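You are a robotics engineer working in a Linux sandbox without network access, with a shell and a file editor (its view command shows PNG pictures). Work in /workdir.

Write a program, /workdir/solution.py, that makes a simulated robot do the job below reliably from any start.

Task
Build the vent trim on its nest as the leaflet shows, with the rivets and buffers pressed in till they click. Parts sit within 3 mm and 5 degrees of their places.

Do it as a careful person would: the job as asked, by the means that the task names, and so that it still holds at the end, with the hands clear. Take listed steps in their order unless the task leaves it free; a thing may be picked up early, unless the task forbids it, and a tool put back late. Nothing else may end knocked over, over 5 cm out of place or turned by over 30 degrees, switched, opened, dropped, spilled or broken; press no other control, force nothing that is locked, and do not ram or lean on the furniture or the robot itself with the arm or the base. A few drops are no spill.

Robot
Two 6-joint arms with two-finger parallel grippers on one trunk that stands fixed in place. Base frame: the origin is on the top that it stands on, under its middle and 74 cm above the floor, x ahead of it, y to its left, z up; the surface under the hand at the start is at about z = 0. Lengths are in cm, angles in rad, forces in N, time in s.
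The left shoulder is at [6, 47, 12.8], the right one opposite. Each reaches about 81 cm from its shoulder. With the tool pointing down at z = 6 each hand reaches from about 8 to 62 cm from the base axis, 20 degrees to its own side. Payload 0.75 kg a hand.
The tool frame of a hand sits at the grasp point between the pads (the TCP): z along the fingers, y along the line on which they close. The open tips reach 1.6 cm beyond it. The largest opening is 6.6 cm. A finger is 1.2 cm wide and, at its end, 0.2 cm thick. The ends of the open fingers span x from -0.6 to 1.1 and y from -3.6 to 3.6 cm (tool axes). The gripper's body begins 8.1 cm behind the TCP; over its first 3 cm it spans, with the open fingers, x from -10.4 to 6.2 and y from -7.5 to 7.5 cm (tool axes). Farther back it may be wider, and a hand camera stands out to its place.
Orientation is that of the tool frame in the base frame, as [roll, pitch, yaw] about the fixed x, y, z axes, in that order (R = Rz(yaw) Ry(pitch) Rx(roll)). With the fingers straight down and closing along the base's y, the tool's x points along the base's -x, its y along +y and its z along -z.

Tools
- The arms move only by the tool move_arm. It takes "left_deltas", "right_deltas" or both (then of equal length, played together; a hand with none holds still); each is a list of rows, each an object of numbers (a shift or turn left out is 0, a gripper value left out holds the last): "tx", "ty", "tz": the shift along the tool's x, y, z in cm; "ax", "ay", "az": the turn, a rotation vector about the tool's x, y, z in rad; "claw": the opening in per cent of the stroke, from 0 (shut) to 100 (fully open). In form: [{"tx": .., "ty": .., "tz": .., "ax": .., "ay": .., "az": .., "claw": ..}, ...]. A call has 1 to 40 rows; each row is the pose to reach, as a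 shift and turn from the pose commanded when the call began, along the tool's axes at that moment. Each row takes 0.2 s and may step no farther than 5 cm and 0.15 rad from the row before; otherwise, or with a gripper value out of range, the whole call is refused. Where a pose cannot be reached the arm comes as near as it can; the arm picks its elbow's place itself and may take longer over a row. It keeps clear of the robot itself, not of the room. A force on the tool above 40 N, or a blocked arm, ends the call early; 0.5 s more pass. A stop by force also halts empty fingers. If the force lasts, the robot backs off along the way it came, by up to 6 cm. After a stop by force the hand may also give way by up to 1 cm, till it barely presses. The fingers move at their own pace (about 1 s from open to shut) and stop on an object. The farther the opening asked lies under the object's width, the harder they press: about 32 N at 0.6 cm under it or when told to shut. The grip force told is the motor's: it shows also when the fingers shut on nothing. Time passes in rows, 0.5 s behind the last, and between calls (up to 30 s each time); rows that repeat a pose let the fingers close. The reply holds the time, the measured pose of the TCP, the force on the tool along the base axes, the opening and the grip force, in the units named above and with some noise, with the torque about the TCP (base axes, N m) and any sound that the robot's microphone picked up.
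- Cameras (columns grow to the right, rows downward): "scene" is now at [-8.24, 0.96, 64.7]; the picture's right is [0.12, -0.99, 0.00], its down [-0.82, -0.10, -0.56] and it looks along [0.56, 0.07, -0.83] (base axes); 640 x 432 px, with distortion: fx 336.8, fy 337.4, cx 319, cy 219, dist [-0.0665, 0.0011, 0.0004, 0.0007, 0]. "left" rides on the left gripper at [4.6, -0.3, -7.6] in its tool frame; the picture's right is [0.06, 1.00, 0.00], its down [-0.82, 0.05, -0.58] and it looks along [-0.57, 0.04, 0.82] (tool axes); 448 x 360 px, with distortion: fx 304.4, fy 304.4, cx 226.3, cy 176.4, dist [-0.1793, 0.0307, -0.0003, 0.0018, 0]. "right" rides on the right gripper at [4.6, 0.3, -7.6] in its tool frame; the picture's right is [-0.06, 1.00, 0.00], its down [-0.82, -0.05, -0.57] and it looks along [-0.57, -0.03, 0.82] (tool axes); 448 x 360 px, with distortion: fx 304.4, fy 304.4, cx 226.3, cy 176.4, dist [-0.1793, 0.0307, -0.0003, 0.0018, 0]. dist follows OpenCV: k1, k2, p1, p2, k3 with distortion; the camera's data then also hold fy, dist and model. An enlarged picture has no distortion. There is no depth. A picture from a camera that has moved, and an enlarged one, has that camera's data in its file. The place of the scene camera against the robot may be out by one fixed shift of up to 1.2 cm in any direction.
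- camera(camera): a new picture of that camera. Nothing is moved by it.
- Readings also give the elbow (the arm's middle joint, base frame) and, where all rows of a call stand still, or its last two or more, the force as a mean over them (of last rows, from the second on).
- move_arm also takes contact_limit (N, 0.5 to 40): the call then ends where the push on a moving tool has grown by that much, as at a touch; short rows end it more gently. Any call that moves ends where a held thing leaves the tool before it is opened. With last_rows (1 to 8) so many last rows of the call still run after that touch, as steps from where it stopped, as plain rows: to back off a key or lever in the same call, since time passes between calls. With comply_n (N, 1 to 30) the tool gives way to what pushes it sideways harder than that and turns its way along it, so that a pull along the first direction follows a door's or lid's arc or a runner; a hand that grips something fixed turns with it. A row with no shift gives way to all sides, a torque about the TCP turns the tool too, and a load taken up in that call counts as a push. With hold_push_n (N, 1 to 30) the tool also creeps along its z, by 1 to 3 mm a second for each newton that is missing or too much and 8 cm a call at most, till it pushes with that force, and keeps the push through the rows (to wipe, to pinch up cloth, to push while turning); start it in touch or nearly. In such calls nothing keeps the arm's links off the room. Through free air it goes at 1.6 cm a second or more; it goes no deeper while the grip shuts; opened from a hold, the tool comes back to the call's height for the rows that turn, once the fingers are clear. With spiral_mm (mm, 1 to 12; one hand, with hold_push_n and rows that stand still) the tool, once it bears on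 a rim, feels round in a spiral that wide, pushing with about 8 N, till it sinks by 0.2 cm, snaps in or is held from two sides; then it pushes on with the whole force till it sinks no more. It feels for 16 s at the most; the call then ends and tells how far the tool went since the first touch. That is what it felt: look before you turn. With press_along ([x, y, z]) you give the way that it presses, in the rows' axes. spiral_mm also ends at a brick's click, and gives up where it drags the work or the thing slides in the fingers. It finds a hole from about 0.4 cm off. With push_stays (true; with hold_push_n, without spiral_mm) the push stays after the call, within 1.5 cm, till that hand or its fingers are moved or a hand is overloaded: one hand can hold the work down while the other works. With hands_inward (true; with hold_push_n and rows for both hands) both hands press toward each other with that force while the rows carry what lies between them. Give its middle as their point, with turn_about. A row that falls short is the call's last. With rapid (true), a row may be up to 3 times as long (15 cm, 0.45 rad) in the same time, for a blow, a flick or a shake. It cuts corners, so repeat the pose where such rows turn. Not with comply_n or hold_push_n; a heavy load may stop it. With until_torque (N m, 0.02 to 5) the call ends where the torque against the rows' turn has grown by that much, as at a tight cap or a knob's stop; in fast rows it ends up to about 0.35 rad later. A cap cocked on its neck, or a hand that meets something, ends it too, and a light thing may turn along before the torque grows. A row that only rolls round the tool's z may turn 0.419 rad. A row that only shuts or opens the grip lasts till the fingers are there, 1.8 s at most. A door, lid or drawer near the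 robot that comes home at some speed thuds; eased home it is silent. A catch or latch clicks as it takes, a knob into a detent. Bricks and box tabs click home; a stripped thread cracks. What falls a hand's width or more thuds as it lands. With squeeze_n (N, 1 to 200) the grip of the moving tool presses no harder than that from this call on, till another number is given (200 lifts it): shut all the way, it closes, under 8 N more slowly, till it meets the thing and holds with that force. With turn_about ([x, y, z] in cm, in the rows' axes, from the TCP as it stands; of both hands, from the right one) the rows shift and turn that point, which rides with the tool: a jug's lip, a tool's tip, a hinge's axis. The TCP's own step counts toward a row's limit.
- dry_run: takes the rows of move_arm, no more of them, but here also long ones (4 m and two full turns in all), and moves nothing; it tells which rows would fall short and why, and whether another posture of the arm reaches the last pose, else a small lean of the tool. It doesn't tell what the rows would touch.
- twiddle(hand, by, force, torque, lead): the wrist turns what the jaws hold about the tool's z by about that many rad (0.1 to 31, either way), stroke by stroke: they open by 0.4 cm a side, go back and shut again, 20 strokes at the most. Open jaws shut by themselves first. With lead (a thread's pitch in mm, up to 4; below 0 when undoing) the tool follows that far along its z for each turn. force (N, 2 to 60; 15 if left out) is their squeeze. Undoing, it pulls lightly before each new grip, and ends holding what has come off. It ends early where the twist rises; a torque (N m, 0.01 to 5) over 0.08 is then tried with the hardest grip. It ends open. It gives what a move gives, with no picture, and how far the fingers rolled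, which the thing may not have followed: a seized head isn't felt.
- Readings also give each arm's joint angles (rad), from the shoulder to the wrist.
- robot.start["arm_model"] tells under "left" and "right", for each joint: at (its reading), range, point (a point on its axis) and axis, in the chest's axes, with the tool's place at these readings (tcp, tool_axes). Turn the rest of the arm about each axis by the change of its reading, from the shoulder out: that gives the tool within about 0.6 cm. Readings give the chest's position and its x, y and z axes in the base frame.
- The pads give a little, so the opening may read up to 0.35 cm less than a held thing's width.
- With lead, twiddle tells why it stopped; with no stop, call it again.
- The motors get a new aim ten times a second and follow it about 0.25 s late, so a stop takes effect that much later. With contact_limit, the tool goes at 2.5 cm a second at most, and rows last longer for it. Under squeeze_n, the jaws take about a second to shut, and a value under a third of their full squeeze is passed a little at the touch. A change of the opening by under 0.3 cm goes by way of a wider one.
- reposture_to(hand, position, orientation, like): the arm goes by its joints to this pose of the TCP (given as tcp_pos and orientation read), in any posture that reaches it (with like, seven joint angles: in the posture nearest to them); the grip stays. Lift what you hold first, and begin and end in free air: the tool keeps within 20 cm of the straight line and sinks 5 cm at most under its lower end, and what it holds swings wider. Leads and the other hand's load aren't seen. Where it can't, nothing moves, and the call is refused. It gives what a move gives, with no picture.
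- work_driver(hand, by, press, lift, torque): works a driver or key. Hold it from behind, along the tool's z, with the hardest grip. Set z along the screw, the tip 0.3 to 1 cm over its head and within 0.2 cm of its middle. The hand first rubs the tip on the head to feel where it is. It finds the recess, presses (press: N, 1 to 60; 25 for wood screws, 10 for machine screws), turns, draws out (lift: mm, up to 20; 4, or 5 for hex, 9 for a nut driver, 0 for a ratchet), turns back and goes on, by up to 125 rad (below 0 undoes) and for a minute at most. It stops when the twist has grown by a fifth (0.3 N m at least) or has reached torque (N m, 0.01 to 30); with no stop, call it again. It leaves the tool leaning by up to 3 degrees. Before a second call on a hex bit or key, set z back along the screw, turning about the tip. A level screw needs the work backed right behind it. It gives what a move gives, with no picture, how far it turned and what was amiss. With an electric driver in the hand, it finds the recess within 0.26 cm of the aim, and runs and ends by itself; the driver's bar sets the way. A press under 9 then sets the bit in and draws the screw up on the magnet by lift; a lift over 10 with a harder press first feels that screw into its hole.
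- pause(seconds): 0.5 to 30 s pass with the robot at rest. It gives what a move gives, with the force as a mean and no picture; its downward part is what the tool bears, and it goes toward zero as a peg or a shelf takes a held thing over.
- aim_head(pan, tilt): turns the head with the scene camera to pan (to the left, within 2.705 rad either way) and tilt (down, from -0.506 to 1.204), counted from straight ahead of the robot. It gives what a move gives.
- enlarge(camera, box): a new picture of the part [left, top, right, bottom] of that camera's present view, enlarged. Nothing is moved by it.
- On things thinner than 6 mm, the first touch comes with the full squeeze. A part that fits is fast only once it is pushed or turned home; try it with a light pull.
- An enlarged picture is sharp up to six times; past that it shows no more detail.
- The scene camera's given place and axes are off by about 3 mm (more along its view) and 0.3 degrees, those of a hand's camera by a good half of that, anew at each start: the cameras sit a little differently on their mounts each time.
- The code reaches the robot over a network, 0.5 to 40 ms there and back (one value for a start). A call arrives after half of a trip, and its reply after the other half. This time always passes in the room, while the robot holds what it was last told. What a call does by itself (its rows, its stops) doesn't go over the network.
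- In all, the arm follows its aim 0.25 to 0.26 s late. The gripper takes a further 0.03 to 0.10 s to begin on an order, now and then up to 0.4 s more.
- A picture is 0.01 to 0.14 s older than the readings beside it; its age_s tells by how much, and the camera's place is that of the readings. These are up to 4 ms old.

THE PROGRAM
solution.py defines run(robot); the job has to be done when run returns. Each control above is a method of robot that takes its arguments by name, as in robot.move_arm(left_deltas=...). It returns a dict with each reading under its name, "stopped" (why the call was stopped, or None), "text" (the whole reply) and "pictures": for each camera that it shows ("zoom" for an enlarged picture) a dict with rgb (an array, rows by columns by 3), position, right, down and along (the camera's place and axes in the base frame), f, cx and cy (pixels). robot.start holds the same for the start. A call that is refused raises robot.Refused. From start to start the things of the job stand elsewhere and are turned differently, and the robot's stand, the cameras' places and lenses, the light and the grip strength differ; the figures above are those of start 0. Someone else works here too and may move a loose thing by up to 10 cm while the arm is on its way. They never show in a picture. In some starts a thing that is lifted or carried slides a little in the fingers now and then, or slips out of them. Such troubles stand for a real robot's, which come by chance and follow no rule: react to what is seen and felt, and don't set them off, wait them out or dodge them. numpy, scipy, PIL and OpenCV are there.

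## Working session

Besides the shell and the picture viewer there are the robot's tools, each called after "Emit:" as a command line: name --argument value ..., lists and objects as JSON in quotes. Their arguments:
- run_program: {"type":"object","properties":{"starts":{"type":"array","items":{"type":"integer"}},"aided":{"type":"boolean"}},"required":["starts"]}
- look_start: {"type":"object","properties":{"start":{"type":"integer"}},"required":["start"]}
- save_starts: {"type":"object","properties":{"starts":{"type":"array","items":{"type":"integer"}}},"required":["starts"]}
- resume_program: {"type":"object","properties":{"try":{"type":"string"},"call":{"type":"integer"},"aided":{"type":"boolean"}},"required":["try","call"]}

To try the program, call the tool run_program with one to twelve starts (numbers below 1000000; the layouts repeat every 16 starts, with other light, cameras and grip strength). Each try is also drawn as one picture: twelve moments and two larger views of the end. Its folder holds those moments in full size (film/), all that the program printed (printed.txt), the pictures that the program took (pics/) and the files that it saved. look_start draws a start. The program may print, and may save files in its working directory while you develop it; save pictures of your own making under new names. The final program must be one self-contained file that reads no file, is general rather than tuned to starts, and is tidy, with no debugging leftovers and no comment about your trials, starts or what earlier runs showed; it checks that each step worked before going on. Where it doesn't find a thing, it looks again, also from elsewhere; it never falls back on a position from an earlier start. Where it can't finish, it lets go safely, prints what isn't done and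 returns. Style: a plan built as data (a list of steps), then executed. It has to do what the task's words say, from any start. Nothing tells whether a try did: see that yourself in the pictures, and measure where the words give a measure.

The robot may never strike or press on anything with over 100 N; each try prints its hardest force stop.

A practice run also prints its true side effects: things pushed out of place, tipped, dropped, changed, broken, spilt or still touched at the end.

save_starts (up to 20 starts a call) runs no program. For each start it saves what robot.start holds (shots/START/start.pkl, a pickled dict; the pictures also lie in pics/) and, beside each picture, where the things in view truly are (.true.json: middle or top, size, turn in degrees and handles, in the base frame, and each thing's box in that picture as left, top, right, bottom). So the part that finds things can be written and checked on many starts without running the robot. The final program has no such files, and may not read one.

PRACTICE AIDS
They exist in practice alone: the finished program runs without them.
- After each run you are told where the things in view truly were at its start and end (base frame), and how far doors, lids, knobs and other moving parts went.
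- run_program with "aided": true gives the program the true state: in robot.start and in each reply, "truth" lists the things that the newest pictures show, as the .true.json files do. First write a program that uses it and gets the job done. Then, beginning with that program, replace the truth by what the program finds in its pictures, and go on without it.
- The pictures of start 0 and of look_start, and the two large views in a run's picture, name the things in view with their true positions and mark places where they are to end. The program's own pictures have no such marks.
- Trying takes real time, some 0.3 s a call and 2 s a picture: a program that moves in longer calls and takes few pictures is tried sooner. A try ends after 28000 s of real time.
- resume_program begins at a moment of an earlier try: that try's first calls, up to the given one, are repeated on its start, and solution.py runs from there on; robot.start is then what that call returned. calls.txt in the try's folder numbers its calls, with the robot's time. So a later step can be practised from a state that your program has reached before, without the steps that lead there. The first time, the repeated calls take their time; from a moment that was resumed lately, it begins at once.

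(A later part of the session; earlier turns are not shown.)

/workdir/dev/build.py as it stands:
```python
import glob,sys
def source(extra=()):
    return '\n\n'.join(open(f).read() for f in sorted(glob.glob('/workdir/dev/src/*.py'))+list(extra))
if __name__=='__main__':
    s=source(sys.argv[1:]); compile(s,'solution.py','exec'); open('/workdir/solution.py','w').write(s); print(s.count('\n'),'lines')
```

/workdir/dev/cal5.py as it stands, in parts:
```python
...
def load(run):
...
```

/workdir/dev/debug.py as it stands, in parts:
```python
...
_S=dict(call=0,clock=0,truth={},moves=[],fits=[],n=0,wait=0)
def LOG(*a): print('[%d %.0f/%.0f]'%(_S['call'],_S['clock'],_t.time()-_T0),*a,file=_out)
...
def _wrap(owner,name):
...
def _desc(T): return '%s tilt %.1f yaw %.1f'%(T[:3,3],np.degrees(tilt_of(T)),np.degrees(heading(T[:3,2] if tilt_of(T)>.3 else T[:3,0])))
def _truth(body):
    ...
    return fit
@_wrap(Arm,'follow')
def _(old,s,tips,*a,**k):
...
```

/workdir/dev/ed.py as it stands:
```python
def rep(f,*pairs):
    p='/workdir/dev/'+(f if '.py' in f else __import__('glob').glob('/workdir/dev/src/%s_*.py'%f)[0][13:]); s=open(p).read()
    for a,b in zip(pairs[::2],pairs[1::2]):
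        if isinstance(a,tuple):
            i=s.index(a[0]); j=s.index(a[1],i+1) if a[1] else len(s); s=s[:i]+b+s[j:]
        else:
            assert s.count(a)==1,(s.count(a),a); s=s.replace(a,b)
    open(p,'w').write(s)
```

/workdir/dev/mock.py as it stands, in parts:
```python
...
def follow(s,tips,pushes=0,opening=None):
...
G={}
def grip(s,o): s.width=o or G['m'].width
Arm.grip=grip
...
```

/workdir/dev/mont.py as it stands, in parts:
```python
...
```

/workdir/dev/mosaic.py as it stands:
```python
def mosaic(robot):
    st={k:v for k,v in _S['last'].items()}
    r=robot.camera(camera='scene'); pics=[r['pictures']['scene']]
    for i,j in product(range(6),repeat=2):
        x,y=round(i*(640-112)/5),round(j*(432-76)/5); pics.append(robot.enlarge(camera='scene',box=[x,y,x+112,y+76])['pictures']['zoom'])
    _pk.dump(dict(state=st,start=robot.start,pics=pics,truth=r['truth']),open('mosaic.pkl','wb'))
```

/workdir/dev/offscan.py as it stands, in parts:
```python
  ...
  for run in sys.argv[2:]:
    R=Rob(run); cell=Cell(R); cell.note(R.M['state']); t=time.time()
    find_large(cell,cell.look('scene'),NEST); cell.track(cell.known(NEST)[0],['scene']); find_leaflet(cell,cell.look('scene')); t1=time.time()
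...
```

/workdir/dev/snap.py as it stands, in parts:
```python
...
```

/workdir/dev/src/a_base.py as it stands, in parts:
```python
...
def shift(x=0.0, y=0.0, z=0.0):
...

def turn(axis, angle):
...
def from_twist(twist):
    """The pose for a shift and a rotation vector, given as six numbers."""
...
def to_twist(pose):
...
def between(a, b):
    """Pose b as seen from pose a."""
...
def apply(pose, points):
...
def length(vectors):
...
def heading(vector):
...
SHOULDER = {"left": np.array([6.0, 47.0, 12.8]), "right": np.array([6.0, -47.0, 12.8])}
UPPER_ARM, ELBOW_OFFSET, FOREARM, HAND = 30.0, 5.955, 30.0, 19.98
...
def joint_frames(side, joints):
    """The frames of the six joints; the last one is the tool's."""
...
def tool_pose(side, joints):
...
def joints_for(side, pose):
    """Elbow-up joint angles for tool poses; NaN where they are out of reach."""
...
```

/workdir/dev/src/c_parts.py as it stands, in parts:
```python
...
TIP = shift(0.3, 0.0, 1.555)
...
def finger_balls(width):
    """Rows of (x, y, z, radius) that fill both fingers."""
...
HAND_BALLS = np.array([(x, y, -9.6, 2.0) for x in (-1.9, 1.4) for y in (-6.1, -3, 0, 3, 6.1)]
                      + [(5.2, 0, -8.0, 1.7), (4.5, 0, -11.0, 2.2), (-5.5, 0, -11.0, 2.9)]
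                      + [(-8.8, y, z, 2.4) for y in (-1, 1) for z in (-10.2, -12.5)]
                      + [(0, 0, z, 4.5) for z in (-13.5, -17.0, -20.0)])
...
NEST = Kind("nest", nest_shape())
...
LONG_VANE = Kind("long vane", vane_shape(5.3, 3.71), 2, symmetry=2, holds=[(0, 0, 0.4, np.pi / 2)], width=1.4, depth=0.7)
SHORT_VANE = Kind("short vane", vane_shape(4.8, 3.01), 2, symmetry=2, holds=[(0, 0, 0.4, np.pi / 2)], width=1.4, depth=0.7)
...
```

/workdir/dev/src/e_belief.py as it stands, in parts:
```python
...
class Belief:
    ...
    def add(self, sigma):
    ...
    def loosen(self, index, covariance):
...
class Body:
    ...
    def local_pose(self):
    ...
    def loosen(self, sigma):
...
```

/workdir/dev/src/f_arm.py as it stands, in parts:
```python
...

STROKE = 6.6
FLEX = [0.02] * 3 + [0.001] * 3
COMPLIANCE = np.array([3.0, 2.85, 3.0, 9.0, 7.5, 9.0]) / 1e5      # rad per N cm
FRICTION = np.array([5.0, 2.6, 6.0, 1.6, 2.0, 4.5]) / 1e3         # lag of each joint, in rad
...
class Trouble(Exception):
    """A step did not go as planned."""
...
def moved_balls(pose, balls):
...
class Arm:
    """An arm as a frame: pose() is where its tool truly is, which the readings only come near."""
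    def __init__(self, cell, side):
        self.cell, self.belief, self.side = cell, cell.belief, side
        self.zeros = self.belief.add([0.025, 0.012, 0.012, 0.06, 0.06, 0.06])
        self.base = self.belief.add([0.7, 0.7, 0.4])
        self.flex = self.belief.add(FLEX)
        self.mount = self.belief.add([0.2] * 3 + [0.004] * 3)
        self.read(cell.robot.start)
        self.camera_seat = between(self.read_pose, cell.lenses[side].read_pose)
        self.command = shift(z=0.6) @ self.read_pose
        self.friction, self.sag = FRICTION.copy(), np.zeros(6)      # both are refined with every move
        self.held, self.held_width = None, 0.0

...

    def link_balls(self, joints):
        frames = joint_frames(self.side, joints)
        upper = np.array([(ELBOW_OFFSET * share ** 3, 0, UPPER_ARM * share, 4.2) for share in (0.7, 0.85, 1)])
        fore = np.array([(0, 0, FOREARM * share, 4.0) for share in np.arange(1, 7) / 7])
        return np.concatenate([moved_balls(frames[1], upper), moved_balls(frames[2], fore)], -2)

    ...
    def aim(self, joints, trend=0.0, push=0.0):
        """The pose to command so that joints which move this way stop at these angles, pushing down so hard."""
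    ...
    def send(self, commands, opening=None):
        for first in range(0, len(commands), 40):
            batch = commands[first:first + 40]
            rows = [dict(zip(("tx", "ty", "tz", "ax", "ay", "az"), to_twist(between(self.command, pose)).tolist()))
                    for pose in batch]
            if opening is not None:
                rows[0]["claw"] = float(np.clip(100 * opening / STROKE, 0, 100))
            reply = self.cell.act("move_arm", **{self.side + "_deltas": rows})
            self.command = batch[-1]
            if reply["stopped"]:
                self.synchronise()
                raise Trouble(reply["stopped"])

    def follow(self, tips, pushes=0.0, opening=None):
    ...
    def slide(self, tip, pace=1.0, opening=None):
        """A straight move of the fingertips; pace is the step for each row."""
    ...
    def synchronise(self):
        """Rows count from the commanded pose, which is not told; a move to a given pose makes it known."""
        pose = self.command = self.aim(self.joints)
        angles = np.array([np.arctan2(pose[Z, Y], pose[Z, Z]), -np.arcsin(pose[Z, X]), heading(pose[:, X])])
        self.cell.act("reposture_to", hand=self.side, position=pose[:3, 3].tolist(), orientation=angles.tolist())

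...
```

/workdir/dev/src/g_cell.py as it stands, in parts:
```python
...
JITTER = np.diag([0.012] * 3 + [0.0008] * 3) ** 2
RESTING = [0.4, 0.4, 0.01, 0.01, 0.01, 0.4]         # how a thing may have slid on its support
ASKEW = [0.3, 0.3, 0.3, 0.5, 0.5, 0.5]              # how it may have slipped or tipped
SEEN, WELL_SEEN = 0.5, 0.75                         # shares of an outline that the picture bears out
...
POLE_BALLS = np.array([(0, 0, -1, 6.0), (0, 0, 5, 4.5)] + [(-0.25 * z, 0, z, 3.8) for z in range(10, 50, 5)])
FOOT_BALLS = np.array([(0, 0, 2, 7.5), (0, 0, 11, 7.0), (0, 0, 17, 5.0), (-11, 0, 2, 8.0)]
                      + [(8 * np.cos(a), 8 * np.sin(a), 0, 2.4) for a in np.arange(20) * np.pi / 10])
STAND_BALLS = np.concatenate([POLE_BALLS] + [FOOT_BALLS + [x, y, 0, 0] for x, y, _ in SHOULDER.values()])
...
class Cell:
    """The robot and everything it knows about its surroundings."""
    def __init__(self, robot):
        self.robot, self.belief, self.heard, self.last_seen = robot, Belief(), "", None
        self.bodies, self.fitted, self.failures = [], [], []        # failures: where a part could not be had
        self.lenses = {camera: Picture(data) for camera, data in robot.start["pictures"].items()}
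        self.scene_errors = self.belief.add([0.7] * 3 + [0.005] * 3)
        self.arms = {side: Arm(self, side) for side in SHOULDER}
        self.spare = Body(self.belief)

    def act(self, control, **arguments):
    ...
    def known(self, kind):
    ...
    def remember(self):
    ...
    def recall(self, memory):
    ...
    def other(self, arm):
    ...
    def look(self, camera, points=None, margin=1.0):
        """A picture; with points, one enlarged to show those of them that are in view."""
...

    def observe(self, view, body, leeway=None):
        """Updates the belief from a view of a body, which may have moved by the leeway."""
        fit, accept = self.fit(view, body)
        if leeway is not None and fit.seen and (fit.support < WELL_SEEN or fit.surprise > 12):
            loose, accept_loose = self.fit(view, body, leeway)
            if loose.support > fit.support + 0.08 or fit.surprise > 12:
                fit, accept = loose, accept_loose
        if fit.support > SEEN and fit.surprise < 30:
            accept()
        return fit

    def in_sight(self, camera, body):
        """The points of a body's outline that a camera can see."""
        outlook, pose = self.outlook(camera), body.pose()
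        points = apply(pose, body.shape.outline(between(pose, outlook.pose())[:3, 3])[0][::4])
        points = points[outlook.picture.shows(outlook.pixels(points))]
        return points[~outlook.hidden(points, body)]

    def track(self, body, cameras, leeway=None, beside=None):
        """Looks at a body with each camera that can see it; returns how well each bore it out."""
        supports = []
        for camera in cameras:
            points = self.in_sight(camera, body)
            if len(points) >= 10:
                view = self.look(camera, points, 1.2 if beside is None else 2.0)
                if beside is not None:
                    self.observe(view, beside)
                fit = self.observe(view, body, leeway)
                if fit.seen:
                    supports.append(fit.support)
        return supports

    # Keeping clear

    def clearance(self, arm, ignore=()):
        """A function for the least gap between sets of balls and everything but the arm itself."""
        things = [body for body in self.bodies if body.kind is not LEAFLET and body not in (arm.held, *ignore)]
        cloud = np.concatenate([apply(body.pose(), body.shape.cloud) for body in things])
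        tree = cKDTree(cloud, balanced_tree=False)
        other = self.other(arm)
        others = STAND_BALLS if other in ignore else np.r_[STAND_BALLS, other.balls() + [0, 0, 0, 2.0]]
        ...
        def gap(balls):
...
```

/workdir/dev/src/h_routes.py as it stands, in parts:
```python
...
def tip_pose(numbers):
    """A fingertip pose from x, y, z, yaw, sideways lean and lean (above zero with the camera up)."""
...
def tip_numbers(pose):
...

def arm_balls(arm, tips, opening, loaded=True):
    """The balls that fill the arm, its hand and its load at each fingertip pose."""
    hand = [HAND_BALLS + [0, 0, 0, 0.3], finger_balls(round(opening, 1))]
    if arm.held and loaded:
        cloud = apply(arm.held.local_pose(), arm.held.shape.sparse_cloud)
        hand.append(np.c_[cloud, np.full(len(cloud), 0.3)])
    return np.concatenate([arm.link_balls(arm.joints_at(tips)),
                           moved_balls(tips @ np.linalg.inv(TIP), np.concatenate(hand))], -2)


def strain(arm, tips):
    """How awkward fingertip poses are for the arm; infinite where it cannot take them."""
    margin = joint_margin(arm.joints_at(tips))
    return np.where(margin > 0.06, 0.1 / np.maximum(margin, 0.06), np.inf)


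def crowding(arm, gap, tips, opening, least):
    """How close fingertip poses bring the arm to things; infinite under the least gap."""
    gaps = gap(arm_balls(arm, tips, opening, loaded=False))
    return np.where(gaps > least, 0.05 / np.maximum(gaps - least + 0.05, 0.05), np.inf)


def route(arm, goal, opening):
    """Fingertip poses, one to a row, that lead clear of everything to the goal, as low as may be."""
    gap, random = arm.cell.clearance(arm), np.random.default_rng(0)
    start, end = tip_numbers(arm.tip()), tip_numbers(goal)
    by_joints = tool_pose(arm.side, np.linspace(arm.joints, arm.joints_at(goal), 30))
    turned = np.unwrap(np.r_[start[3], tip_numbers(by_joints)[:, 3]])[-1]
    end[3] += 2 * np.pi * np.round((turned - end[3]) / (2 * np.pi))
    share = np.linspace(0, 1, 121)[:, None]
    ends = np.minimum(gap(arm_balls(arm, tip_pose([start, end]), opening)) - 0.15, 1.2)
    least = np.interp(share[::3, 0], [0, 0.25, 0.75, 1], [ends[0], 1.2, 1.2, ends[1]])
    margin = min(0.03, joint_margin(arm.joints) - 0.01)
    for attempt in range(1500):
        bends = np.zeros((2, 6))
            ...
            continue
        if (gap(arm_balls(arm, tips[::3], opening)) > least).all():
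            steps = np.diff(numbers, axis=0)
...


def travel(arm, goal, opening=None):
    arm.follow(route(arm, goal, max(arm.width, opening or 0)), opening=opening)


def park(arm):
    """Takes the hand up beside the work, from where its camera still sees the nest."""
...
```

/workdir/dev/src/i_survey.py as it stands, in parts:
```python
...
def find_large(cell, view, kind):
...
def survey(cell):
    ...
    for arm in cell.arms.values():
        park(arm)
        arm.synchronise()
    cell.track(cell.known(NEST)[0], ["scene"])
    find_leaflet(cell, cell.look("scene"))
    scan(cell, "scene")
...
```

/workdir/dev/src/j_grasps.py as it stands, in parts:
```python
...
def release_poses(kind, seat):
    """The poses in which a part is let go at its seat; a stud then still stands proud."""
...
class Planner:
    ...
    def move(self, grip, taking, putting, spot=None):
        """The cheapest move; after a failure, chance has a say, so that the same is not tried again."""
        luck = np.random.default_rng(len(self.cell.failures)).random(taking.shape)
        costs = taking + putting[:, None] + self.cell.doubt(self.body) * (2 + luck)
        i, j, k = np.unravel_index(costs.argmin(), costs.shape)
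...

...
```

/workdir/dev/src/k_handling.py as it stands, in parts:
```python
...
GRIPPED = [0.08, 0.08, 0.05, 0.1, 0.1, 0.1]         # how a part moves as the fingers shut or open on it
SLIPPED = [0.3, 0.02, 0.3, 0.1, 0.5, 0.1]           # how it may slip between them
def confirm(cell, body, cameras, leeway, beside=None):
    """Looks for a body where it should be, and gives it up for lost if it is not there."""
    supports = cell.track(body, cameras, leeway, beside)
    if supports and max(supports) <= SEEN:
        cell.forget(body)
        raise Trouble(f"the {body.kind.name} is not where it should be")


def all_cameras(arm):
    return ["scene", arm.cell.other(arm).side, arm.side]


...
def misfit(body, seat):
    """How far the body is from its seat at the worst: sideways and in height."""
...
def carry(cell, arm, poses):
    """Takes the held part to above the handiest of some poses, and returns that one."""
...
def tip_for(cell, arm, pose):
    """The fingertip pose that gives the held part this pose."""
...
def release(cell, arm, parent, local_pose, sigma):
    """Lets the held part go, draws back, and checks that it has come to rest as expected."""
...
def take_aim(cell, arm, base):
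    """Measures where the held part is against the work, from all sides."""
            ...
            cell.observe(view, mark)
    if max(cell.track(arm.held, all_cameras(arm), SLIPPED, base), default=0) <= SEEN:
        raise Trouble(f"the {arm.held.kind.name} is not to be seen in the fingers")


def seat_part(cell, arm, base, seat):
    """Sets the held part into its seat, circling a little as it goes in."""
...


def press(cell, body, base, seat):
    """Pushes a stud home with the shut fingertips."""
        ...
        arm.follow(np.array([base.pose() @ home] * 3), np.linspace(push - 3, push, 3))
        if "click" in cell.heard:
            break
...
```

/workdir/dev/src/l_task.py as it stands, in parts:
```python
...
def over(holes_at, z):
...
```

```bash
cd /workdir/dev; cat > /tmp/e.py <<'E'
import sys; sys.path.insert(0,'/workdir/dev')
from ed import rep
rep('f',
'''STROKE = 6.6
''','''STROKE = 6.6
CAMERA_AT = {"left": (4.647, -0.278, -7.605), "right": (4.647, 0.278, -7.605)}
''',
('        self.base = self.belief.add([0.7, 0.7, 0.4])','    def link_balls'),
'''        self.base = self.belief.add([0.7, 0.7, 0.25, 0.005, 0.005])
        self.flex = self.belief.add(FLEX)
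        self.mount = self.belief.add([0.2] * 3 + [0.004] * 3)
        tool, lens = self.told_pose(cell.robot.start), cell.lenses[side].read_pose
        self.offset = shift(*(lens[:3, 3] - apply(tool, CAMERA_AT[side])[0]))       # of pictures against readings
        self.camera_seat = between(self.offset @ tool, lens)
        self.read(cell.robot.start)
        self.friction, self.sag = FRICTION.copy(), np.zeros(6)      # both are refined with every move
        self.command = self.aim(self.joints)
        self.held, self.held_width = None, 0.0

    def told_pose(self, reply):
        roll, pitch, yaw = reply[self.side + "_orientation"]
        return shift(*reply[self.side + "_tcp_pos"]) @ turn(Z, yaw) @ turn(Y, pitch) @ turn(X, roll)

    def read(self, reply):
        self.joints = joints_for(self.side, self.offset @ self.told_pose(reply))
        self.width, self.posture = reply[self.side + "_width"], list(reply[self.side + "_joint angles"])

    def unknowns(self):
        return [*self.zeros, *self.base, *self.flex]

    def footing(self):
        """How the whole arm is shifted and tilted on its stand."""
        shoulder = shift(*SHOULDER[self.side])
        return shoulder @ from_twist(np.r_[self.belief.mean[self.base], 0]) @ np.linalg.inv(shoulder)

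    def pose(self):
        errors = self.belief.mean
        return self.footing() @ tool_pose(self.side, self.joints + errors[self.zeros]) @ from_twist(errors[self.flex])

    def tip(self):
        return self.pose() @ TIP

    def joints_at(self, tips):
        """The joint readings at which the fingertips truly have these poses."""
        errors = self.belief.mean
        poses = between(self.footing(), tips) @ np.linalg.inv(from_twist(errors[self.flex]) @ TIP)
        return joints_for(self.side, poses) - errors[self.zeros]

''',
'''            if reply["stopped"]:
                self.synchronise()
                raise Trouble(reply["stopped"])
''','''            if reply["stopped"] or "out of reach" in reply["text"]:
                self.command = self.aim(self.joints)
                self.synchronise()
                raise Trouble(reply["stopped"] or "the arm fell short")
''',
('        pose = self.command = self.aim(self.joints)','    def grip'),
'''        self.sag = np.zeros(6)
        pose = self.aim(self.joints)
        angles = np.array([np.arctan2(pose[Z, Y], pose[Z, Z]), -np.arcsin(pose[Z, X]), heading(pose[:, X])])
        with suppress(Trouble):
            self.cell.act("reposture_to", hand=self.side, position=pose[:3, 3].tolist(),
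                          orientation=angles.tolist(), like=self.posture)
            self.command = pose

''')
rep('h','''    arm.follow(route(arm, goal, max(arm.width, opening or 0)), opening=opening)
''','''    arm.synchronise()
    arm.follow(route(arm, goal, max(arm.width, opening or 0)), opening=opening)
''',
'gap, random = arm.cell.clearance(arm), np.random.default_rng(0)','gap, random = arm.cell.clearance(arm), arm.cell.random')
rep('g','''        self.lenses = {''','''        self.random = np.random.default_rng(0)
        self.lenses = {''',
('    def observe(self, view, body, leeway=None):','    def in_sight'),
'''    def observe(self, view, body):
        fit, accept = self.fit(view, body)
        if fit.support > SEEN and fit.surprise < 30:
            accept()
        return fit

    def examine(self, views, body, leeway):
        """Updates the belief from views of a body, which is taken to have moved only if that fits them better."""
        before, outcomes = self.remember(), []
        for scale, handicap in ((0, 0.0), (1, 0.04), (3, 0.1)):
            self.recall(before)
            body.loosen(scale * np.array(leeway))
            fits = [fit for fit in (self.observe(view, body) for view in views) if fit.seen]
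            weights = np.sqrt([fit.seen for fit in fits])
            support = weights @ [fit.support for fit in fits] / (weights.sum() + 1e-9)
            surprise = max([fit.surprise - 10 for fit in fits] + [0])
            outcomes.append((support - handicap - 0.01 * surprise, support, self.remember()))
            if outcomes[-1][0] > WELL_SEEN - handicap or not np.any(leeway):
                break
        _, support, memory = max(outcomes, key=lambda outcome: outcome[0])
        self.recall(memory)
        return support

''',
('    def track(self','    # Keeping clear'),
'''    def track(self, body, cameras, leeway=STILL, beside=None):
        """Looks at a body with each camera that can see it; returns how well they bore it out, if any could."""
        views = []
        for camera in cameras:
            points = self.in_sight(camera, body)
            if len(points) >= 10:
                views.append(self.look(camera, points, 1.2 if beside is None else 2.0))
                if beside is not None:
                    self.observe(views[-1], beside)
        return self.examine(views, body, leeway) if views else None

''',
'RESTING = [','STILL = [0.0] * 6\nRESTING = [')
rep('j','''        luck = np.random.default_rng(len(self.cell.failures)).random(taking.shape)
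''','''        luck = self.cell.random.random(taking.shape)
''')
rep('k',
'''    supports = cell.track(body, cameras, leeway, beside)
    if supports and max(supports) <= SEEN:
''','''    support = cell.track(body, cameras, leeway, beside)
    if support is not None and support < SEEN:
''',
'["scene", arm.cell.other(arm).side, arm.side]','[arm.side, "scene", arm.cell.other(arm).side]',
'if max(cell.track(arm.held, all_cameras(arm), SLIPPED, base), default=0) <= SEEN:','if (cell.track(arm.held, all_cameras(arm), SLIPPED, base) or 0) < SEEN:',
('def seat_part','def press'),
'''def circling(kind, attempt):
    """The way into a seat with pins or a hole: down in small circles, till their chamfers take over."""
    heights = np.r_[np.linspace(kind.depth + 0.4, kind.depth - 0.35, 19), np.arange(kind.depth - 0.45, 0, -0.15), 0, 0]
    rows = np.arange(len(heights))
    circle = min(0.1 + 0.04 * attempt, 0.2) * np.interp(rows, [6, 16, 20], [0, 1, 0]) * np.exp(1.1j * rows)
    return shift(circle.real, circle.imag, heights)


def cornering(kind, side, end):
    """The way into a vane's pockets: one corner dips in, and is led along to the end wall and the side wall."""
    marks = np.array([  # row, the corner's x, y and z, roll, pitch, yaw
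        (0, -0.35, -0.4, 1.1, 0.25, 0.07, 0), (5, -0.35, -0.4, 0.33, 0.25, 0.07, 0),
        (10, -0.35, 0.3, 0.33, 0.25, 0.07, 0), (15, -0.35, 0.3, 0.33, 0.25, -0.005, 0),
        (21, 0.4, 0.05, 0.33, 0.25, 0, 0), (26, 0.35, 0.05, 0.3, 0, 0, 0),
        (29, 0.3, 0.05, 0.2, 0, 0, 0.02), (34, 0.25, 0, 0.1, 0, 0, -0.02),
        (37, 0, 0, 0, 0, 0, 0), (38, 0, 0, 0, 0, 0, 0)])
    x, y, z, roll, pitch, yaw = (np.interp(np.arange(39), marks[:, 0], column) for column in marks.T[1:])
    corner = kind.shape.high * [side, end, 0]
    return (turn(Z, yaw) @ shift(side * x, end * y, z) @ shift(*corner)
            @ turn(X, -end * pitch) @ turn(Y, side * roll) @ shift(*-corner))


def way_in(arm, seat, attempt):
    """The held part's poses on its way into a seat, in the seat's frame."""
    kind, hold = arm.held.kind, between(arm.held.pose(), arm.tip())
    if kind not in (LONG_VANE, SHORT_VANE):
        return circling(kind, attempt)
    ways = [cornering(kind, side, (-1) ** attempt) for side in (-1, 1)]
    return min(ways, key=lambda way: strain(arm, seat @ way @ hold).max())


def seat_part(cell, arm, base, seat):
    body, kind = arm.held, arm.held.kind
    seat = between(base.pose(), carry(cell, arm, release_poses(kind, base.pose() @ seat)))
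    take_aim(cell, arm, base)
    for attempt in range(5):
        way = seat @ way_in(arm, base.pose() @ seat, attempt)
        for _ in range(3):
            arm.slide(tip_for(cell, arm, base.pose() @ way[0]))
            take_aim(cell, arm, base)
            if misfit(body, base.pose() @ way[0])[0] < 0.4:
                break
        hold = between(base.pose() @ seat, tip_for(cell, arm, base.pose() @ seat))
        arm.follow(base.pose() @ way @ hold, np.r_[np.zeros(len(way) - 2), 2.0, 2.0])
        body.loosen(GRIPPED)
        take_aim(cell, arm, base)
        if max(misfit(body, base.pose() @ seat)) < 0.35:
            arm.follow(arm.tip()[None], 0.1)
            return release(cell, arm, base, seat, GRIPPED)
        arm.slide(shift(z=kind.depth + 0.3) @ arm.tip(), 0.5)
    raise Trouble(f"the {kind.name} does not go into its seat")


def clicked(cell):
    return "snap" in cell.heard or "click" in cell.heard


''',
'if "click" in cell.heard:','if clicked(cell):')
rep('l','"click" in cell.heard','clicked(cell)')
rep('debug.py',
'''@_wrap(Arm,'follow')''','''@_wrap(Cell,'examine')
def _(old,s,views,body,*a):
    r=old(s,views,body,*a); LOG('  examined %s %.2f'%(body.kind.name,r),_desc(body.pose()),_truth(body)); return r
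@_wrap(Arm,'synchronise')
def _(old,s):
    t,c,g=s.tip(),_S['clock'],s.sag; old(s); LOG('   sync',s.side[0],'moved',s.tip()[:3,3]-t[:3,3],'%.1fs'%(_S['clock']-c),'sag',(g*1e3).round())
@_wrap(Arm,'follow')''')
E
python3 /tmp/e.py; cat > p6.py <<'E'
def run(robot):
    import pickle
    cell=Cell(robot); find_large(cell,cell.look('scene'),NEST); cell.fitted+=cell.known(NEST)
    for a in cell.arms.values(): park(a); a.synchronise()
    rng=np.random.default_rng(int(robot.start['left_tcp_pos'][0]*100)); out=[]
    for arm in cell.arms.values():
        n=0
        while n<220:
            sy=np.sign(SHOULDER[arm.side][1])
            if rng.random()<.7: r,a=rng.uniform(8,30),rng.uniform(-2.2,1.5); x,y=6+r*np.cos(a),sy*(47+r*np.sin(a))
            else: x,y=rng.uniform(-2,20),sy*rng.uniform(-8,20)
            T=tip_pose([x,y,rng.choice([.5,4,10]),rng.uniform(-3.14,3.14),rng.choice([0,0,.3,-.3]),rng.uniform(-.9,.74)])
            if not np.isfinite(strain(arm,T[None])[0]): continue
            B=arm_balls(arm,T[None],3.0)[0]; g=(cdist(B[:,:3],STAND_BALLS[:,:3])-B[:,3:]-STAND_BALLS[:,3]).min()
            if not -1<g<9: continue
            cmd=arm.aim(arm.joints_at(T)); tips=tool_pose(arm.side,np.linspace(arm.joints,joints_for(arm.side,cmd),5)[1:])
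            rows=[dict(zip(("tx","ty","tz","ax","ay","az"),to_twist(between(arm.command,p)).tolist())) for p in tips]
            try: t=robot.dry_run(**{arm.side+'_deltas':rows})['text']
            except robot.Refused as e: t='REFUSED '+str(e)
            out.append((arm.side,cmd,g,t)); n+=1
    pickle.dump(out,open('dry.pkl','wb'))
E
python3 build.py p6.py snap.py debug.py
```

```text
1998 lines
```

Emit:
run_program --starts '[0]' --aided true

```text
start 0: the program ran to its end; ended at 35 s after 448 calls; force stops 0; side effects: none; picture: runs/017_start0/film.png
truly, at the start (base frame, cm): trim carrier middle [26.3, 42.0, 0.9], turned 85.0 degrees; red rim middle [55.7, 39.4, 0.6], turned 116.0 degrees; closing bar middle [16.7, 15.0, 0.6], turned -178.0 degrees; short vane middle [34.8, -36.9, 0.8], turned 5.0 degrees; long vane middle [57.1, -32.1, 0.8], turned 144.0 degrees; long vane middle [15.4, -24.3, 0.8], turned 123.0 degrees; short vane middle [14.0, -6.3, 0.8], turned 114.0 degrees; push rivet middle [24.5, -18.6, 0.5], turned 179.0 degrees; push rivet middle [34.3, -19.0, 0.5], turned -125.0 degrees; push rivet middle [27.8, -31.3, 0.5], turned -48.0 degrees; push rivet middle [31.0, -23.5, 0.5], turned 47.0 degrees; push rivet middle [45.2, -16.2, 0.5], turned 43.0 degrees; push rivet middle [22.5, 1.3, 0.5], turned 91.0 degrees; rubber buffer middle [20.5, -37.5, 1.2], turned 62.0 degrees; rubber buffer middle [32.4, -28.9, 1.2], turned -20.0 degrees; rivet holder middle [42.0, -29.0, 0.8], turned -90.0 degrees
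truly, at the end (base frame, cm): trim carrier middle [26.3, 42.0, 0.9], turned 85.0 degrees; red rim middle [55.7, 39.4, 0.6], turned 116.0 degrees; closing bar middle [16.7, 15.0, 0.6], turned -178.0 degrees; short vane middle [34.8, -36.9, 0.8], turned 5.0 degrees; long vane middle [57.1, -32.1, 0.8], turned 144.0 degrees; long vane middle [15.4, -24.3, 0.8], turned 123.0 degrees; short vane middle [14.0, -6.3, 0.8], turned 114.0 degrees; push rivet middle [24.5, -18.6, 0.5], turned 179.0 degrees; push rivet middle [34.3, -19.0, 0.5], turned -125.0 degrees; push rivet middle [27.8, -31.3, 0.5], turned -48.0 degrees; push rivet middle [31.0, -23.5, 0.5], turned 47.0 degrees; push rivet middle [45.2, -16.2, 0.5], turned 43.0 degrees; push rivet middle [22.5, 1.3, 0.5], turned 91.0 degrees; rubber buffer middle [20.5, -37.5, 1.2], turned 62.0 degrees; rubber buffer middle [32.4, -28.9, 1.2], turned -20.0 degrees; rivet holder middle [42.0, -29.0, 0.8], turned -90.0 degrees
```

```bash
cd /workdir/dev; export OMP_NUM_THREADS=1 OPENBLAS_NUM_THREADS=1; grep sync ../runs/017_start0/out.txt; cat > /tmp/s.py <<'E'
import sys,re,collections; sys.path.insert(0,'/workdir/dev')
from lib import *
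D=pickle.load(open('/workdir/runs/017_start0/dry.pkl','rb'))
c=collections.Counter(re.sub(r'-?[\d.]+','#',t)[:150] for *_,t in D)
for k,v in c.most_common(8): print(v,repr(k))
R=[]
for side,cmd,g,t in D:
    bad=bool(re.search(r"row 4[^;)]*body",t)) or ('4' in t and 'body' in t)
    q=joints_for(side,cmd); a=Arm.__new__(Arm); a.side=side
    parts=dict(hand=moved_balls(cmd,HAND_BALLS),fing=moved_balls(cmd,finger_balls(6.6)),link=a.link_balls(q)[3:])
    fr=joint_frames(side,q); up=moved_balls(fr[1],np.array([(ELBOW_OFFSET*s**3,0,30*s,4.2) for s in (.1,.25,.4,.55,.7)]))
    obs=dict(pole=POLE_BALLS,foot=FOOT_BALLS+[*SHOULDER[side][:2],0,0],upper=up)
    G={p+'-'+o:(cdist(B[:,:3],O[:,:3])-B[:,3:]-O[:,3]).min() for p,B in parts.items() for o,O in obs.items() if (p,o)!=('link','upper')}
    R.append((bad,G,cmd,side,t))
print(sum(r[0] for r in R),len(R))
for bad,G,cmd,side,t in sorted(R,key=lambda r:-min(r[1].values())):
    if bad and min(G.values())>-.3: print(side[0],{k:round(float(v),1) for k,v in G.items() if v<7},tip_numbers(cmd).round(1))
print([round(float(x),1) for x in sorted(min(r[1].values()) for r in R if not r[0])[:60]])
E
python3 /tmp/s.py | head -60
```

```text
[3 8/13]    sync l moved [-0.08  0.13 -0.03] 8.2s sag [0. 0. 0. 0. 0. 0.]
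[5 13/17]    sync l moved [-0.02  0.09  0.01] 0.8s sag [-0.  0. -0. -1. -1. -0.]
[6 14/17]    sync r moved [-0.03 -0.02  0.01] 0.7s sag [0. 0. 0. 0. 0. 0.]
[8 18/21]    sync r moved [ 0.05 -0.01 -0.  ] 0.7s sag [-0. -1.  0. -0.  0. -1.]
357 'every row is in reach'
19 'left hand would fall short: row # (row #: joint # at its end (# is at the shoulder); short by # cm and # rad; another posture of the arm reaches the l'
18 "right hand would fall short: row # (row #: the arm would meet the robot's body; short by # cm and # rad; no clear posture reaches the last pose from h"
14 'right hand would fall short: row # (row #: joint # at its end (# is at the shoulder); short by # cm and # rad; another posture of the arm reaches the '
9 'left hand would fall short: row #, # (row #: joint # at its end (# is at the shoulder); short by # cm and # rad; another posture of the arm reaches th'
9 "left hand would fall short: row # (row #: the arm would meet the robot's body; short by # cm and # rad; no clear posture reaches the last pose from he"
5 'right hand would fall short: row #, # (row #: joint # at its end (# is at the shoulder); short by # cm and # rad; another posture of the arm reaches t'
3 "right hand would fall short: row #, # (row #: the arm would meet the robot's body; short by # cm and # rad; no clear posture reaches the last pose fro"
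31 440
r {'hand-foot': 4.9, 'fing-foot': 3.0} [ 19.3 -54.3   5.5   1.5  -0.   -0.8]
l {'hand-foot': 3.8, 'fing-foot': 2.3} [19.6 52.5  5.2 -0.6  0.3  0.6]
r {'hand-foot': 3.4, 'hand-upper': 6.4, 'fing-foot': 2.3, 'fing-upper': 6.9} [  9.7 -33.3   5.4   3.1  -0.   -0.9]
r {'hand-foot': 2.1, 'fing-foot': 3.6, 'link-foot': 3.7} [ -1.3 -29.4   2.3   0.9   0.3  -0.1]
r {'hand-foot': 2.5, 'hand-upper': 5.6, 'fing-foot': 2.0} [ 11.  -34.4   5.4   0.4   0.3   0.4]
r {'hand-foot': 1.7, 'hand-upper': 6.6, 'fing-foot': 3.3, 'link-foot': 3.2} [ 21.9 -35.8   2.2   2.4  -0.3   0.2]
l {'hand-foot': 1.3, 'hand-upper': 4.8, 'fing-foot': 1.8, 'fing-upper': 6.4, 'link-foot': 5.4} [17.8 55.8  5.8  1.4 -0.  -0.1]
l {'hand-foot': 2.2, 'hand-upper': 5.1, 'fing-foot': 1.0} [17.2 42.2  5.2 -1.2  0.3  0.6]
r {'hand-foot': 1.0, 'hand-upper': 4.2, 'fing-foot': 1.1, 'fing-upper': 6.6, 'link-foot': 6.6} [ 17.3 -51.1   5.4   0.5  -0.3   0.4]
l {'hand-foot': 5.1, 'fing-foot': 0.9, 'fing-upper': 6.6} [ 5.8 36.1  5.1 -0.9  0.3  0.7]
r {'hand-foot': 0.8, 'hand-upper': 5.5, 'fing-foot': 2.9, 'link-foot': 5.4} [ 17.1 -55.1   2.2  -0.7  -0.3   0. ]
r {'hand-foot': 2.1, 'hand-upper': 5.0, 'fing-foot': 0.7} [  9.3 -58.3   5.1  -0.4  -0.3   0.7]
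r {'hand-foot': 3.4, 'hand-upper': 6.5, 'fing-foot': 0.6} [ 14.5 -35.3   2.1  -0.7  -0.3  -0.6]
r {'hand-foot': 0.4, 'hand-upper': 4.7, 'fing-foot': 1.2, 'link-foot': 6.6} [ 14.4 -34.1   2.2   2.5  -0.   -0.5]
l {'hand-foot': 2.7, 'hand-upper': 4.8, 'fing-foot': 0.2} [ 3.5 33.8  2.1  0.6 -0.  -0.6]
r {'hand-foot': 3.8, 'hand-upper': 5.7, 'fing-foot': 0.2} [  1.2 -36.6   2.   -0.8  -0.3  -0.7]
r {'hand-foot': 3.3, 'hand-upper': 6.5, 'fing-foot': 0.2} [ 11.9 -58.5   2.2   1.2   0.3  -0.4]
l {'hand-foot': 0.6, 'hand-upper': 3.6, 'fing-foot': 0.1, 'fing-upper': 4.8} [ 8.  58.9  5.7 -0.6  0.  -0.4]
r {'hand-pole': 0.0, 'fing-pole': 0.7} [12.6 -2.5  6.1  0.9 -0.3 -0.9]
l {'hand-foot': 0.1, 'hand-upper': 3.5, 'fing-foot': -0.1, 'fing-upper': 4.8, 'link-foot': 4.8} [11.7 57.9  5.8  0.3  0.   0. ]
r {'hand-foot': -0.2, 'hand-upper': 4.0, 'fing-foot': 0.3, 'fing-upper': 6.5, 'link-foot': 6.5} [ 11.4 -59.4   2.1  -0.    0.3  -0.4]
[-0.6, -0.3, -0.3, -0.2, -0.2, -0.2, -0.1, -0.1, -0.1, -0.0, -0.0, 0.0, 0.1, 0.1, 0.1, 0.2, 0.3, 0.4, 0.4, 0.5, 0.5, 0.5, 0.6, 0.6, 0.7, 0.8, 0.8, 0.8, 1.0, 1.1, 1.1, 1.1, 1.1, 1.1, 1.2, 1.2, 1.3, 1.3, 1.3, 1.4, 1.6, 1.6, 1.7, 1.8, 1.9, 1.9, 2.0, 2.0, 2.0, 2.0, 2.1, 2.1, 2.1, 2.3, 2.3, 2.4, 2.4, 2.4, 2.4, 2.5]
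```

```bash
cd /workdir/dev; export OMP_NUM_THREADS=1 OPENBLAS_NUM_THREADS=1; cat > /tmp/s.py <<'E'
import sys,re,collections; sys.path.insert(0,'/workdir/dev')
from lib import *
D=pickle.load(open('/workdir/runs/017_start0/dry.pkl','rb'))
n=0
for side,cmd,g,t in D:
    if 'its end' in t:
        n+=1
        if n%4==0: print(side[0],joints_for(side,cmd).round(2),re.search(r'row (\d): joint \d',t).group(0),re.search(r'short by[^;]*',t).group(0))
print(pickle.load(open('/workdir/shots/0/start.pkl','rb'))['arm_model']['left'].keys())
m=pickle.load(open('/workdir/shots/0/start.pkl','rb'))['arm_model']['left']
print([j['range'] for j in m['joints']] if 'joints' in m else m)
R=[]
for side,cmd,g,t in D:
    if 'its end' in t: continue
    S=SHOULDER[side]; ax=lambda z:(cmd@[0,0,z,1])[:3]
    d=[np.hypot(*(ax(z)-S)[:2]) for z in (0,-5,-10,-15,-20)]
    if min(d)<18: R.append((min(d),'body' in t,np.round(d,1),cmd[2,3].round(1),(re.search(r'short by[^;]*',t) or [''])[0]))
for r in sorted(R,key=lambda r:r[0]):
    if r[1] or r[0]<15.5: print(int(r[1]),*r[2:])
E
python3 /tmp/s.py | head -80
```

```text
l [ 0.8  -0.11  2.34 -0.36  0.98 -2.83] row 3: joint 6 short by 1.8 cm and 1.379 rad
l [ 0.79  0.15  1.89  0.42  1.58 -1.97] row 4: joint 6 short by 2.2 cm and 1.449 rad
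l [ 1.76 -0.58  2.51 -0.39  1.17 -2.55] row 3: joint 6 short by 2.4 cm and 1.379 rad
l [ 1.39 -0.06  2.41 -0.08  0.62 -2.79] row 3: joint 6 short by 3.2 cm and 1.344 rad
l [ 0.52 -0.25  2.85  1.31  0.63 -2.75] row 4: joint 6 short by 1.2 cm and 1.257 rad
l [ 0.93 -0.03  2.25 -0.01  1.22 -1.89] row 3: joint 6 short by 3.2 cm and 2.234 rad
l [ 0.46  0.01  2.31 -0.18  0.85 -1.19] row 4: joint 6 short by 2.4 cm and 2.042 rad
r [-1.07 -0.42  2.4  -0.02  0.82  2.01] row 3: joint 6 short by 3.0 cm and 1.92 rad
r [-0.98  0.07  2.19 -0.33  1.31  2.63] row 3: joint 6 short by 3.2 cm and 1.763 rad
r [-0.93 -0.42  2.77 -0.36  0.69  1.33] row 4: joint 6 short by 3.0 cm and 2.182 rad
r [-0.14  0.01  2.38  0.17  1.12  2.59] row 3: joint 6 short by 2.1 cm and 1.798 rad
r [-0.49  0.07  2.37 -0.22  1.21  2.26] row 4: joint 6 short by 1.6 cm and 1.239 rad
r [-0.42 -0.13  2.39  0.5   0.89  2.24] row 3: joint 6 short by 1.8 cm and 1.745 rad
dict_keys(['at', 'range', 'point', 'axis', 'slides', 'tcp', 'tool_axes'])
{'at': [0.93515, 0.43197, 0.0, 1.00304, -0.00035, 1.72875, 0.92799], 'range': [[-3.05433, 3.05433], [-1.81514, 1.22173], [0.0, 0.0], [0.03491, 3.10669], [-3.05433, 3.05433], [-1.8326, 2.19911], [-3.05433, 3.05433]], 'point': [[6.0, 47.0, -4.8], [6.0, 47.0, 0.0], [6.0, 47.0, 0.0], [16.67, 32.54, 24.76], [28.43, 16.6, 27.46], [34.31, 8.63, 28.82], [34.18, 8.81, 18.35]], 'axis': [[0.0, 0.0, -1.0], [0.8047, 0.5937, 0.0], [0.0, 0.0, 0.0], [0.8047, 0.5937, 0.0], [-0.5883, 0.7973, -0.1354], [0.8046, 0.5938, 0.0003], [0.0129, -0.0179, 0.9998]], 'slides': [False, False, False, False, False, False, False], 'tcp': [34.07, 8.98, 8.85], 'tool_axes': [[-0.9999, 0.0062, 0.0122], [0.0064, 0.9998, 0.0179], [-0.0121, 0.0179, -0.9998]]}
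0 [19.7 16.7 13.7 10.6  7.6] 11.9 
0 [14.1 12.6 11.   9.5  8.1] 11.8 
0 [15.6 13.5 11.6  9.9  8.5] 11.9 
1 [ 8.9 10.  11.5 13.2 15.2] 11.4 short by 1.4 cm and 0.122 rad
0 [15.6 13.9 12.3 10.6  9. ] 11.9 
0 [ 9.  11.9 14.9 17.8 20.7] 11.6 
1 [ 9.  11.1 13.5 16.1 18.7] 5.3 short by 1.1 cm and 0.14 rad
0 [16.  14.4 12.7 11.1  9.6] 11.8 
1 [ 9.9 11.5 13.9 16.7 19.8] 5.4 short by 3.9 cm and 0.768 rad
0 [10.2 11.7 13.2 14.7 16.3] 11.7 
0 [10.2 11.2 12.3 13.5 14.8] 11.8 
1 [10.2 11.4 13.  14.9 16.9] 5.4 short by 6.0 cm and 0.75 rad
0 [16.8 14.1 11.9 10.5 10.3] 11.6 
0 [13.9 12.9 11.9 11.  10.4] 11.8 
0 [16.4 14.9 13.4 12.  10.8] 11.9 
1 [10.9 14.1 17.3 20.5 23.8] 5.1 short by 5.4 cm and 0.279 rad
0 [11.  13.8 16.7 19.7 22.7] 11.2 
0 [11.  12.5 14.  15.6 17.2] 11.7 
0 [17.  14.4 12.4 11.2 11.2] 11.5 
0 [11.3 13.8 16.4 18.9 21.4] 11.4 
1 [11.4 14.8 18.2 21.5 24.9] 2.0 short by 7.1 cm and 0.628 rad
1 [11.4 11.8 12.9 14.6 16.6] 1.7 short by 4.9 cm and 3.927 rad
1 [11.5 12.8 14.1 15.6 17. ] 5.6 short by 5.0 cm and 0.227 rad
0 [11.5 12.9 14.3 15.6 17. ] 11.7 
0 [19.5 17.5 15.6 13.6 11.7] 11.7 
1 [11.8 13.1 15.1 17.5 20.1] 5.1 short by 2.6 cm and 0.175 rad
1 [12.  12.7 13.8 15.2 16.9] 5.4 short by 4.4 cm and 0.244 rad
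1 [12.  14.  16.1 18.4 20.8] 1.8 short by 6.9 cm and 0.349 rad
1 [12.1 13.  14.2 15.5 17. ] 5.7 short by 4.3 cm and 0.122 rad
0 [13.9 13.1 12.5 12.2 12.1] 11.8 
0 [12.1 12.2 13.1 14.7 16.7] 11.2 
1 [12.2 13.5 15.2 17.3 19.7] 5.2 short by 1.2 cm and 0.052 rad
1 [12.3 12.4 12.5 12.5 12.6] 5.8 short by 6.4 cm and 0.367 rad
0 [21.5 19.  16.6 14.4 12.4] 5.8 
1 [12.4 14.2 16.5 19.2 22.1] 2.0 short by 0.6 cm and 0.07 rad
0 [12.5 14.3 16.1 18.  19.8] 11.6 
0 [18.  16.2 14.6 13.4 12.5] 5.7 
0 [12.8 13.5 14.5 15.6 16.9] 11.8 
1 [12.9 15.1 17.3 19.5 21.8] 2.2 short by 3.3 cm and 0.052 rad
0 [13.1 13.  12.9 12.9 13. ] 11.8 
1 [12.9 13.8 15.3 17.2 19.5] 2.0 short by 4.5 cm and 0.524 rad
1 [19.4 17.8 16.1 14.6 13.1] 2.2 short by 3.0 cm and 0.157 rad
0 [13.1 16.1 19.2 22.3 25.4] 11.2 
0 [19.2 17.7 16.2 14.7 13.2] 5.8 
0 [16.  15.2 14.5 13.8 13.2] 11.9 
0 [13.3 14.4 15.8 17.4 19.1] 11.5 
0 [20.2 18.1 16.2 14.6 13.3] 11.8 
1 [13.4 15.4 17.5 19.8 22.1] 2.1 short by 4.9 cm and 0.384 rad
1 [19.1 17.7 16.2 14.8 13.5] 2.3 short by 1.4 cm and 0.017 rad
1 [13.5 14.1 15.  16.1 17.5] 2.1 short by 5.3 cm and 0.279 rad
0 [24.4 21.4 18.5 15.8 13.5] 2.1 
1 [14.7 14.4 14.1 13.8 13.6] 5.8 short by 1.5 cm and 0.175 rad
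0 [13.6 15.5 17.4 19.5 21.5] 11.8 
1 [13.6 14.3 15.4 16.7 18.4] 5.4 short by 3.0 cm and 0.122 rad
1 [13.7 14.  14.5 15.1 15.8] 2.2 short by 0.8 cm and 0.052 rad
0 [13.9 16.1 18.5 20.9 23.4] 11.7 
0 [15.5 15.1 14.7 14.3 13.9] 5.8 
0 [22.  19.9 17.8 15.8 14. ] 11.9 
0 [14.1 15.5 17.  18.4 19.9] 2.1 
0 [14.8 14.1 14.5 15.9 18.1] 11.4 
0 [14.4 14.2 14.1 14.3 14.5] 11.9 
0 [14.1 15.1 16.2 17.3 18.5] 11.8 
1 [14.2 15.6 17.7 20.3 23.3] 5.4 short by 4.0 cm and 0.209 rad
0 [21.9 19.5 17.4 15.7 14.4] 11.4 
1 [14.5 16.1 18.2 20.5 23. ] 2.1 short by 2.6 cm and 0.314 rad
```

```bash
cd /workdir/dev; export OMP_NUM_THREADS=1 OPENBLAS_NUM_THREADS=1; cat > /tmp/s.py <<'E'
import sys,re,collections; sys.path.insert(0,'/workdir/dev')
from lib import *
D=[d for d in pickle.load(open('/workdir/runs/017_start0/dry.pkl','rb')) if 'its end' not in d[3] and abs(d[1][1,3])>22]
bad=np.array(['body' in d[3] for d in D])
B=np.array([moved_balls(c,np.r_[HAND_BALLS,finger_balls(6.6)])-[*SHOULDER[s][:2],0,0] for s,c,_,_ in D])
res=[]
for shape in ('cyl','box'):
  for R in np.arange(7,14,.5):
    for H in np.arange(1,7,.5):
        d=np.maximum(length(B[...,:2])-R,0) if shape=='cyl' else length(np.maximum(np.abs(B[...,:2])-R,0))
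        g=(np.hypot(d,np.maximum(B[...,2]-H,0))-B[...,3]).min(1)
        t=np.sort(g[bad])[-2]; res.append(((g[~bad]<=t).sum(),shape,R,H,t.round(2)))
print(sorted(res)[:8])
for i in range(16):
    TR=json.load(open('/workdir/shots/%d/pics/000_scene.true.json'%i))['things']
    print(i,[(t['name'].split()[-1],t['centre'][:2]) for t in TR if min(length(np.array(t['centre'][:2])-S[:2]) for S in SHOULDER.values())<19],end='; ')
E
python3 /tmp/s.py | sed 's/np.float64//g;s/np.int64//g'
```

```text
[((0), 'cyl', (7.0), (4.0), (4.79)), ((0), 'cyl', (7.0), (4.5), (4.42)), ((0), 'cyl', (7.0), (5.0), (4.23)), ((0), 'cyl', (7.0), (5.5), (4.01)), ((0), 'cyl', (7.0), (6.0), (3.84)), ((0), 'cyl', (7.0), (6.5), (3.61)), ((0), 'cyl', (7.5), (4.0), (4.5)), ((0), 'cyl', (7.5), (4.5), (4.09))]
0 [('buffer', [20.5, -37.5])]; 1 [('vane', [7.4, -30.5])]; 2 [('vane', [22.4, -40.5])]; 3 []; 4 [('vane', [13.2, -29.5]), ('rivet', [18.0, -36.4])]; 5 []; 6 [('vane', [8.5, -28.8])]; 7 []; 8 [('vane', [23.3, -53.0]), ('rivet', [23.2, -39.3])]; 9 [('buffer', [18.2, -38.5])]; 10 []; 11 [('rivet', [8.7, -30.2])]; 12 [('vane', [7.0, -31.5])]; 13 []; 14 [('vane', [23.8, -46.9]), ('rivet', [15.3, -38.6])]; 15 [('rivet', [19.3, -56.7]), ('buffer', [11.9, -31.1])]; 
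```

```bash
cd /workdir/dev; cat > /tmp/e.py <<'E'
import sys; sys.path.insert(0,'/workdir/dev')
from ed import rep
rep('h',('def arm_balls','def strain'),
'''def gaps_at(arm, gap, tips, opening, loaded=True):
    """The least gap around the arm, its hand and its load at each fingertip pose.

    The robot also keeps the hand, as it reads it, out of a rounded cylinder about the arm's foot.
    """
    joints, hand = arm.joints_at(tips), np.r_[HAND_BALLS + [0, 0, 0, 0.3], finger_balls(round(opening, 1))]
    told = moved_balls(tool_pose(arm.side, joints), hand)
    beyond = np.stack([length(told[..., :2] - SHOULDER[arm.side][:2]) - 7.0, told[..., Z] - 4.5], -1).clip(0)
    if arm.held and loaded:
        cloud = apply(arm.held.local_pose(), arm.held.shape.sparse_cloud)
        hand = np.r_[hand, np.c_[cloud, np.full(len(cloud), 0.3)]]
    balls = np.concatenate([arm.link_balls(joints), moved_balls(tips @ np.linalg.inv(TIP), hand)], -2)
    return np.minimum(gap(balls), (length(beyond) - told[..., 3] - 4.4).min(-1))


''',
'gaps = gap(arm_balls(arm, tips, opening, loaded=False))','gaps = gaps_at(arm, gap, tips, opening, loaded=False)',
'gap(arm_balls(arm, tip_pose([start, end]), opening))','gaps_at(arm, gap, tip_pose([start, end]), opening)',
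'gap(arm_balls(arm, tips[::3], opening))','gaps_at(arm, gap, tips[::3], opening)')
rep('i','''        park(arm)
        arm.synchronise()
''','''        park(arm)
''')
rep('offscan.py',"cell.note(R.M['state'])","[a.read(R.M['state']) for a in cell.arms.values()]")
E
python3 /tmp/e.py; cat > p7.py <<'E'
def run(robot):
    cell=Cell(robot); find_large(cell,cell.look('scene'),NEST); cell.fitted+=cell.known(NEST)
    for a in cell.arms.values(): park(a)
    mosaic(robot)
E
python3 build.py mosaic.py p7.py snap.py debug.py
```

```text
1993 lines
```

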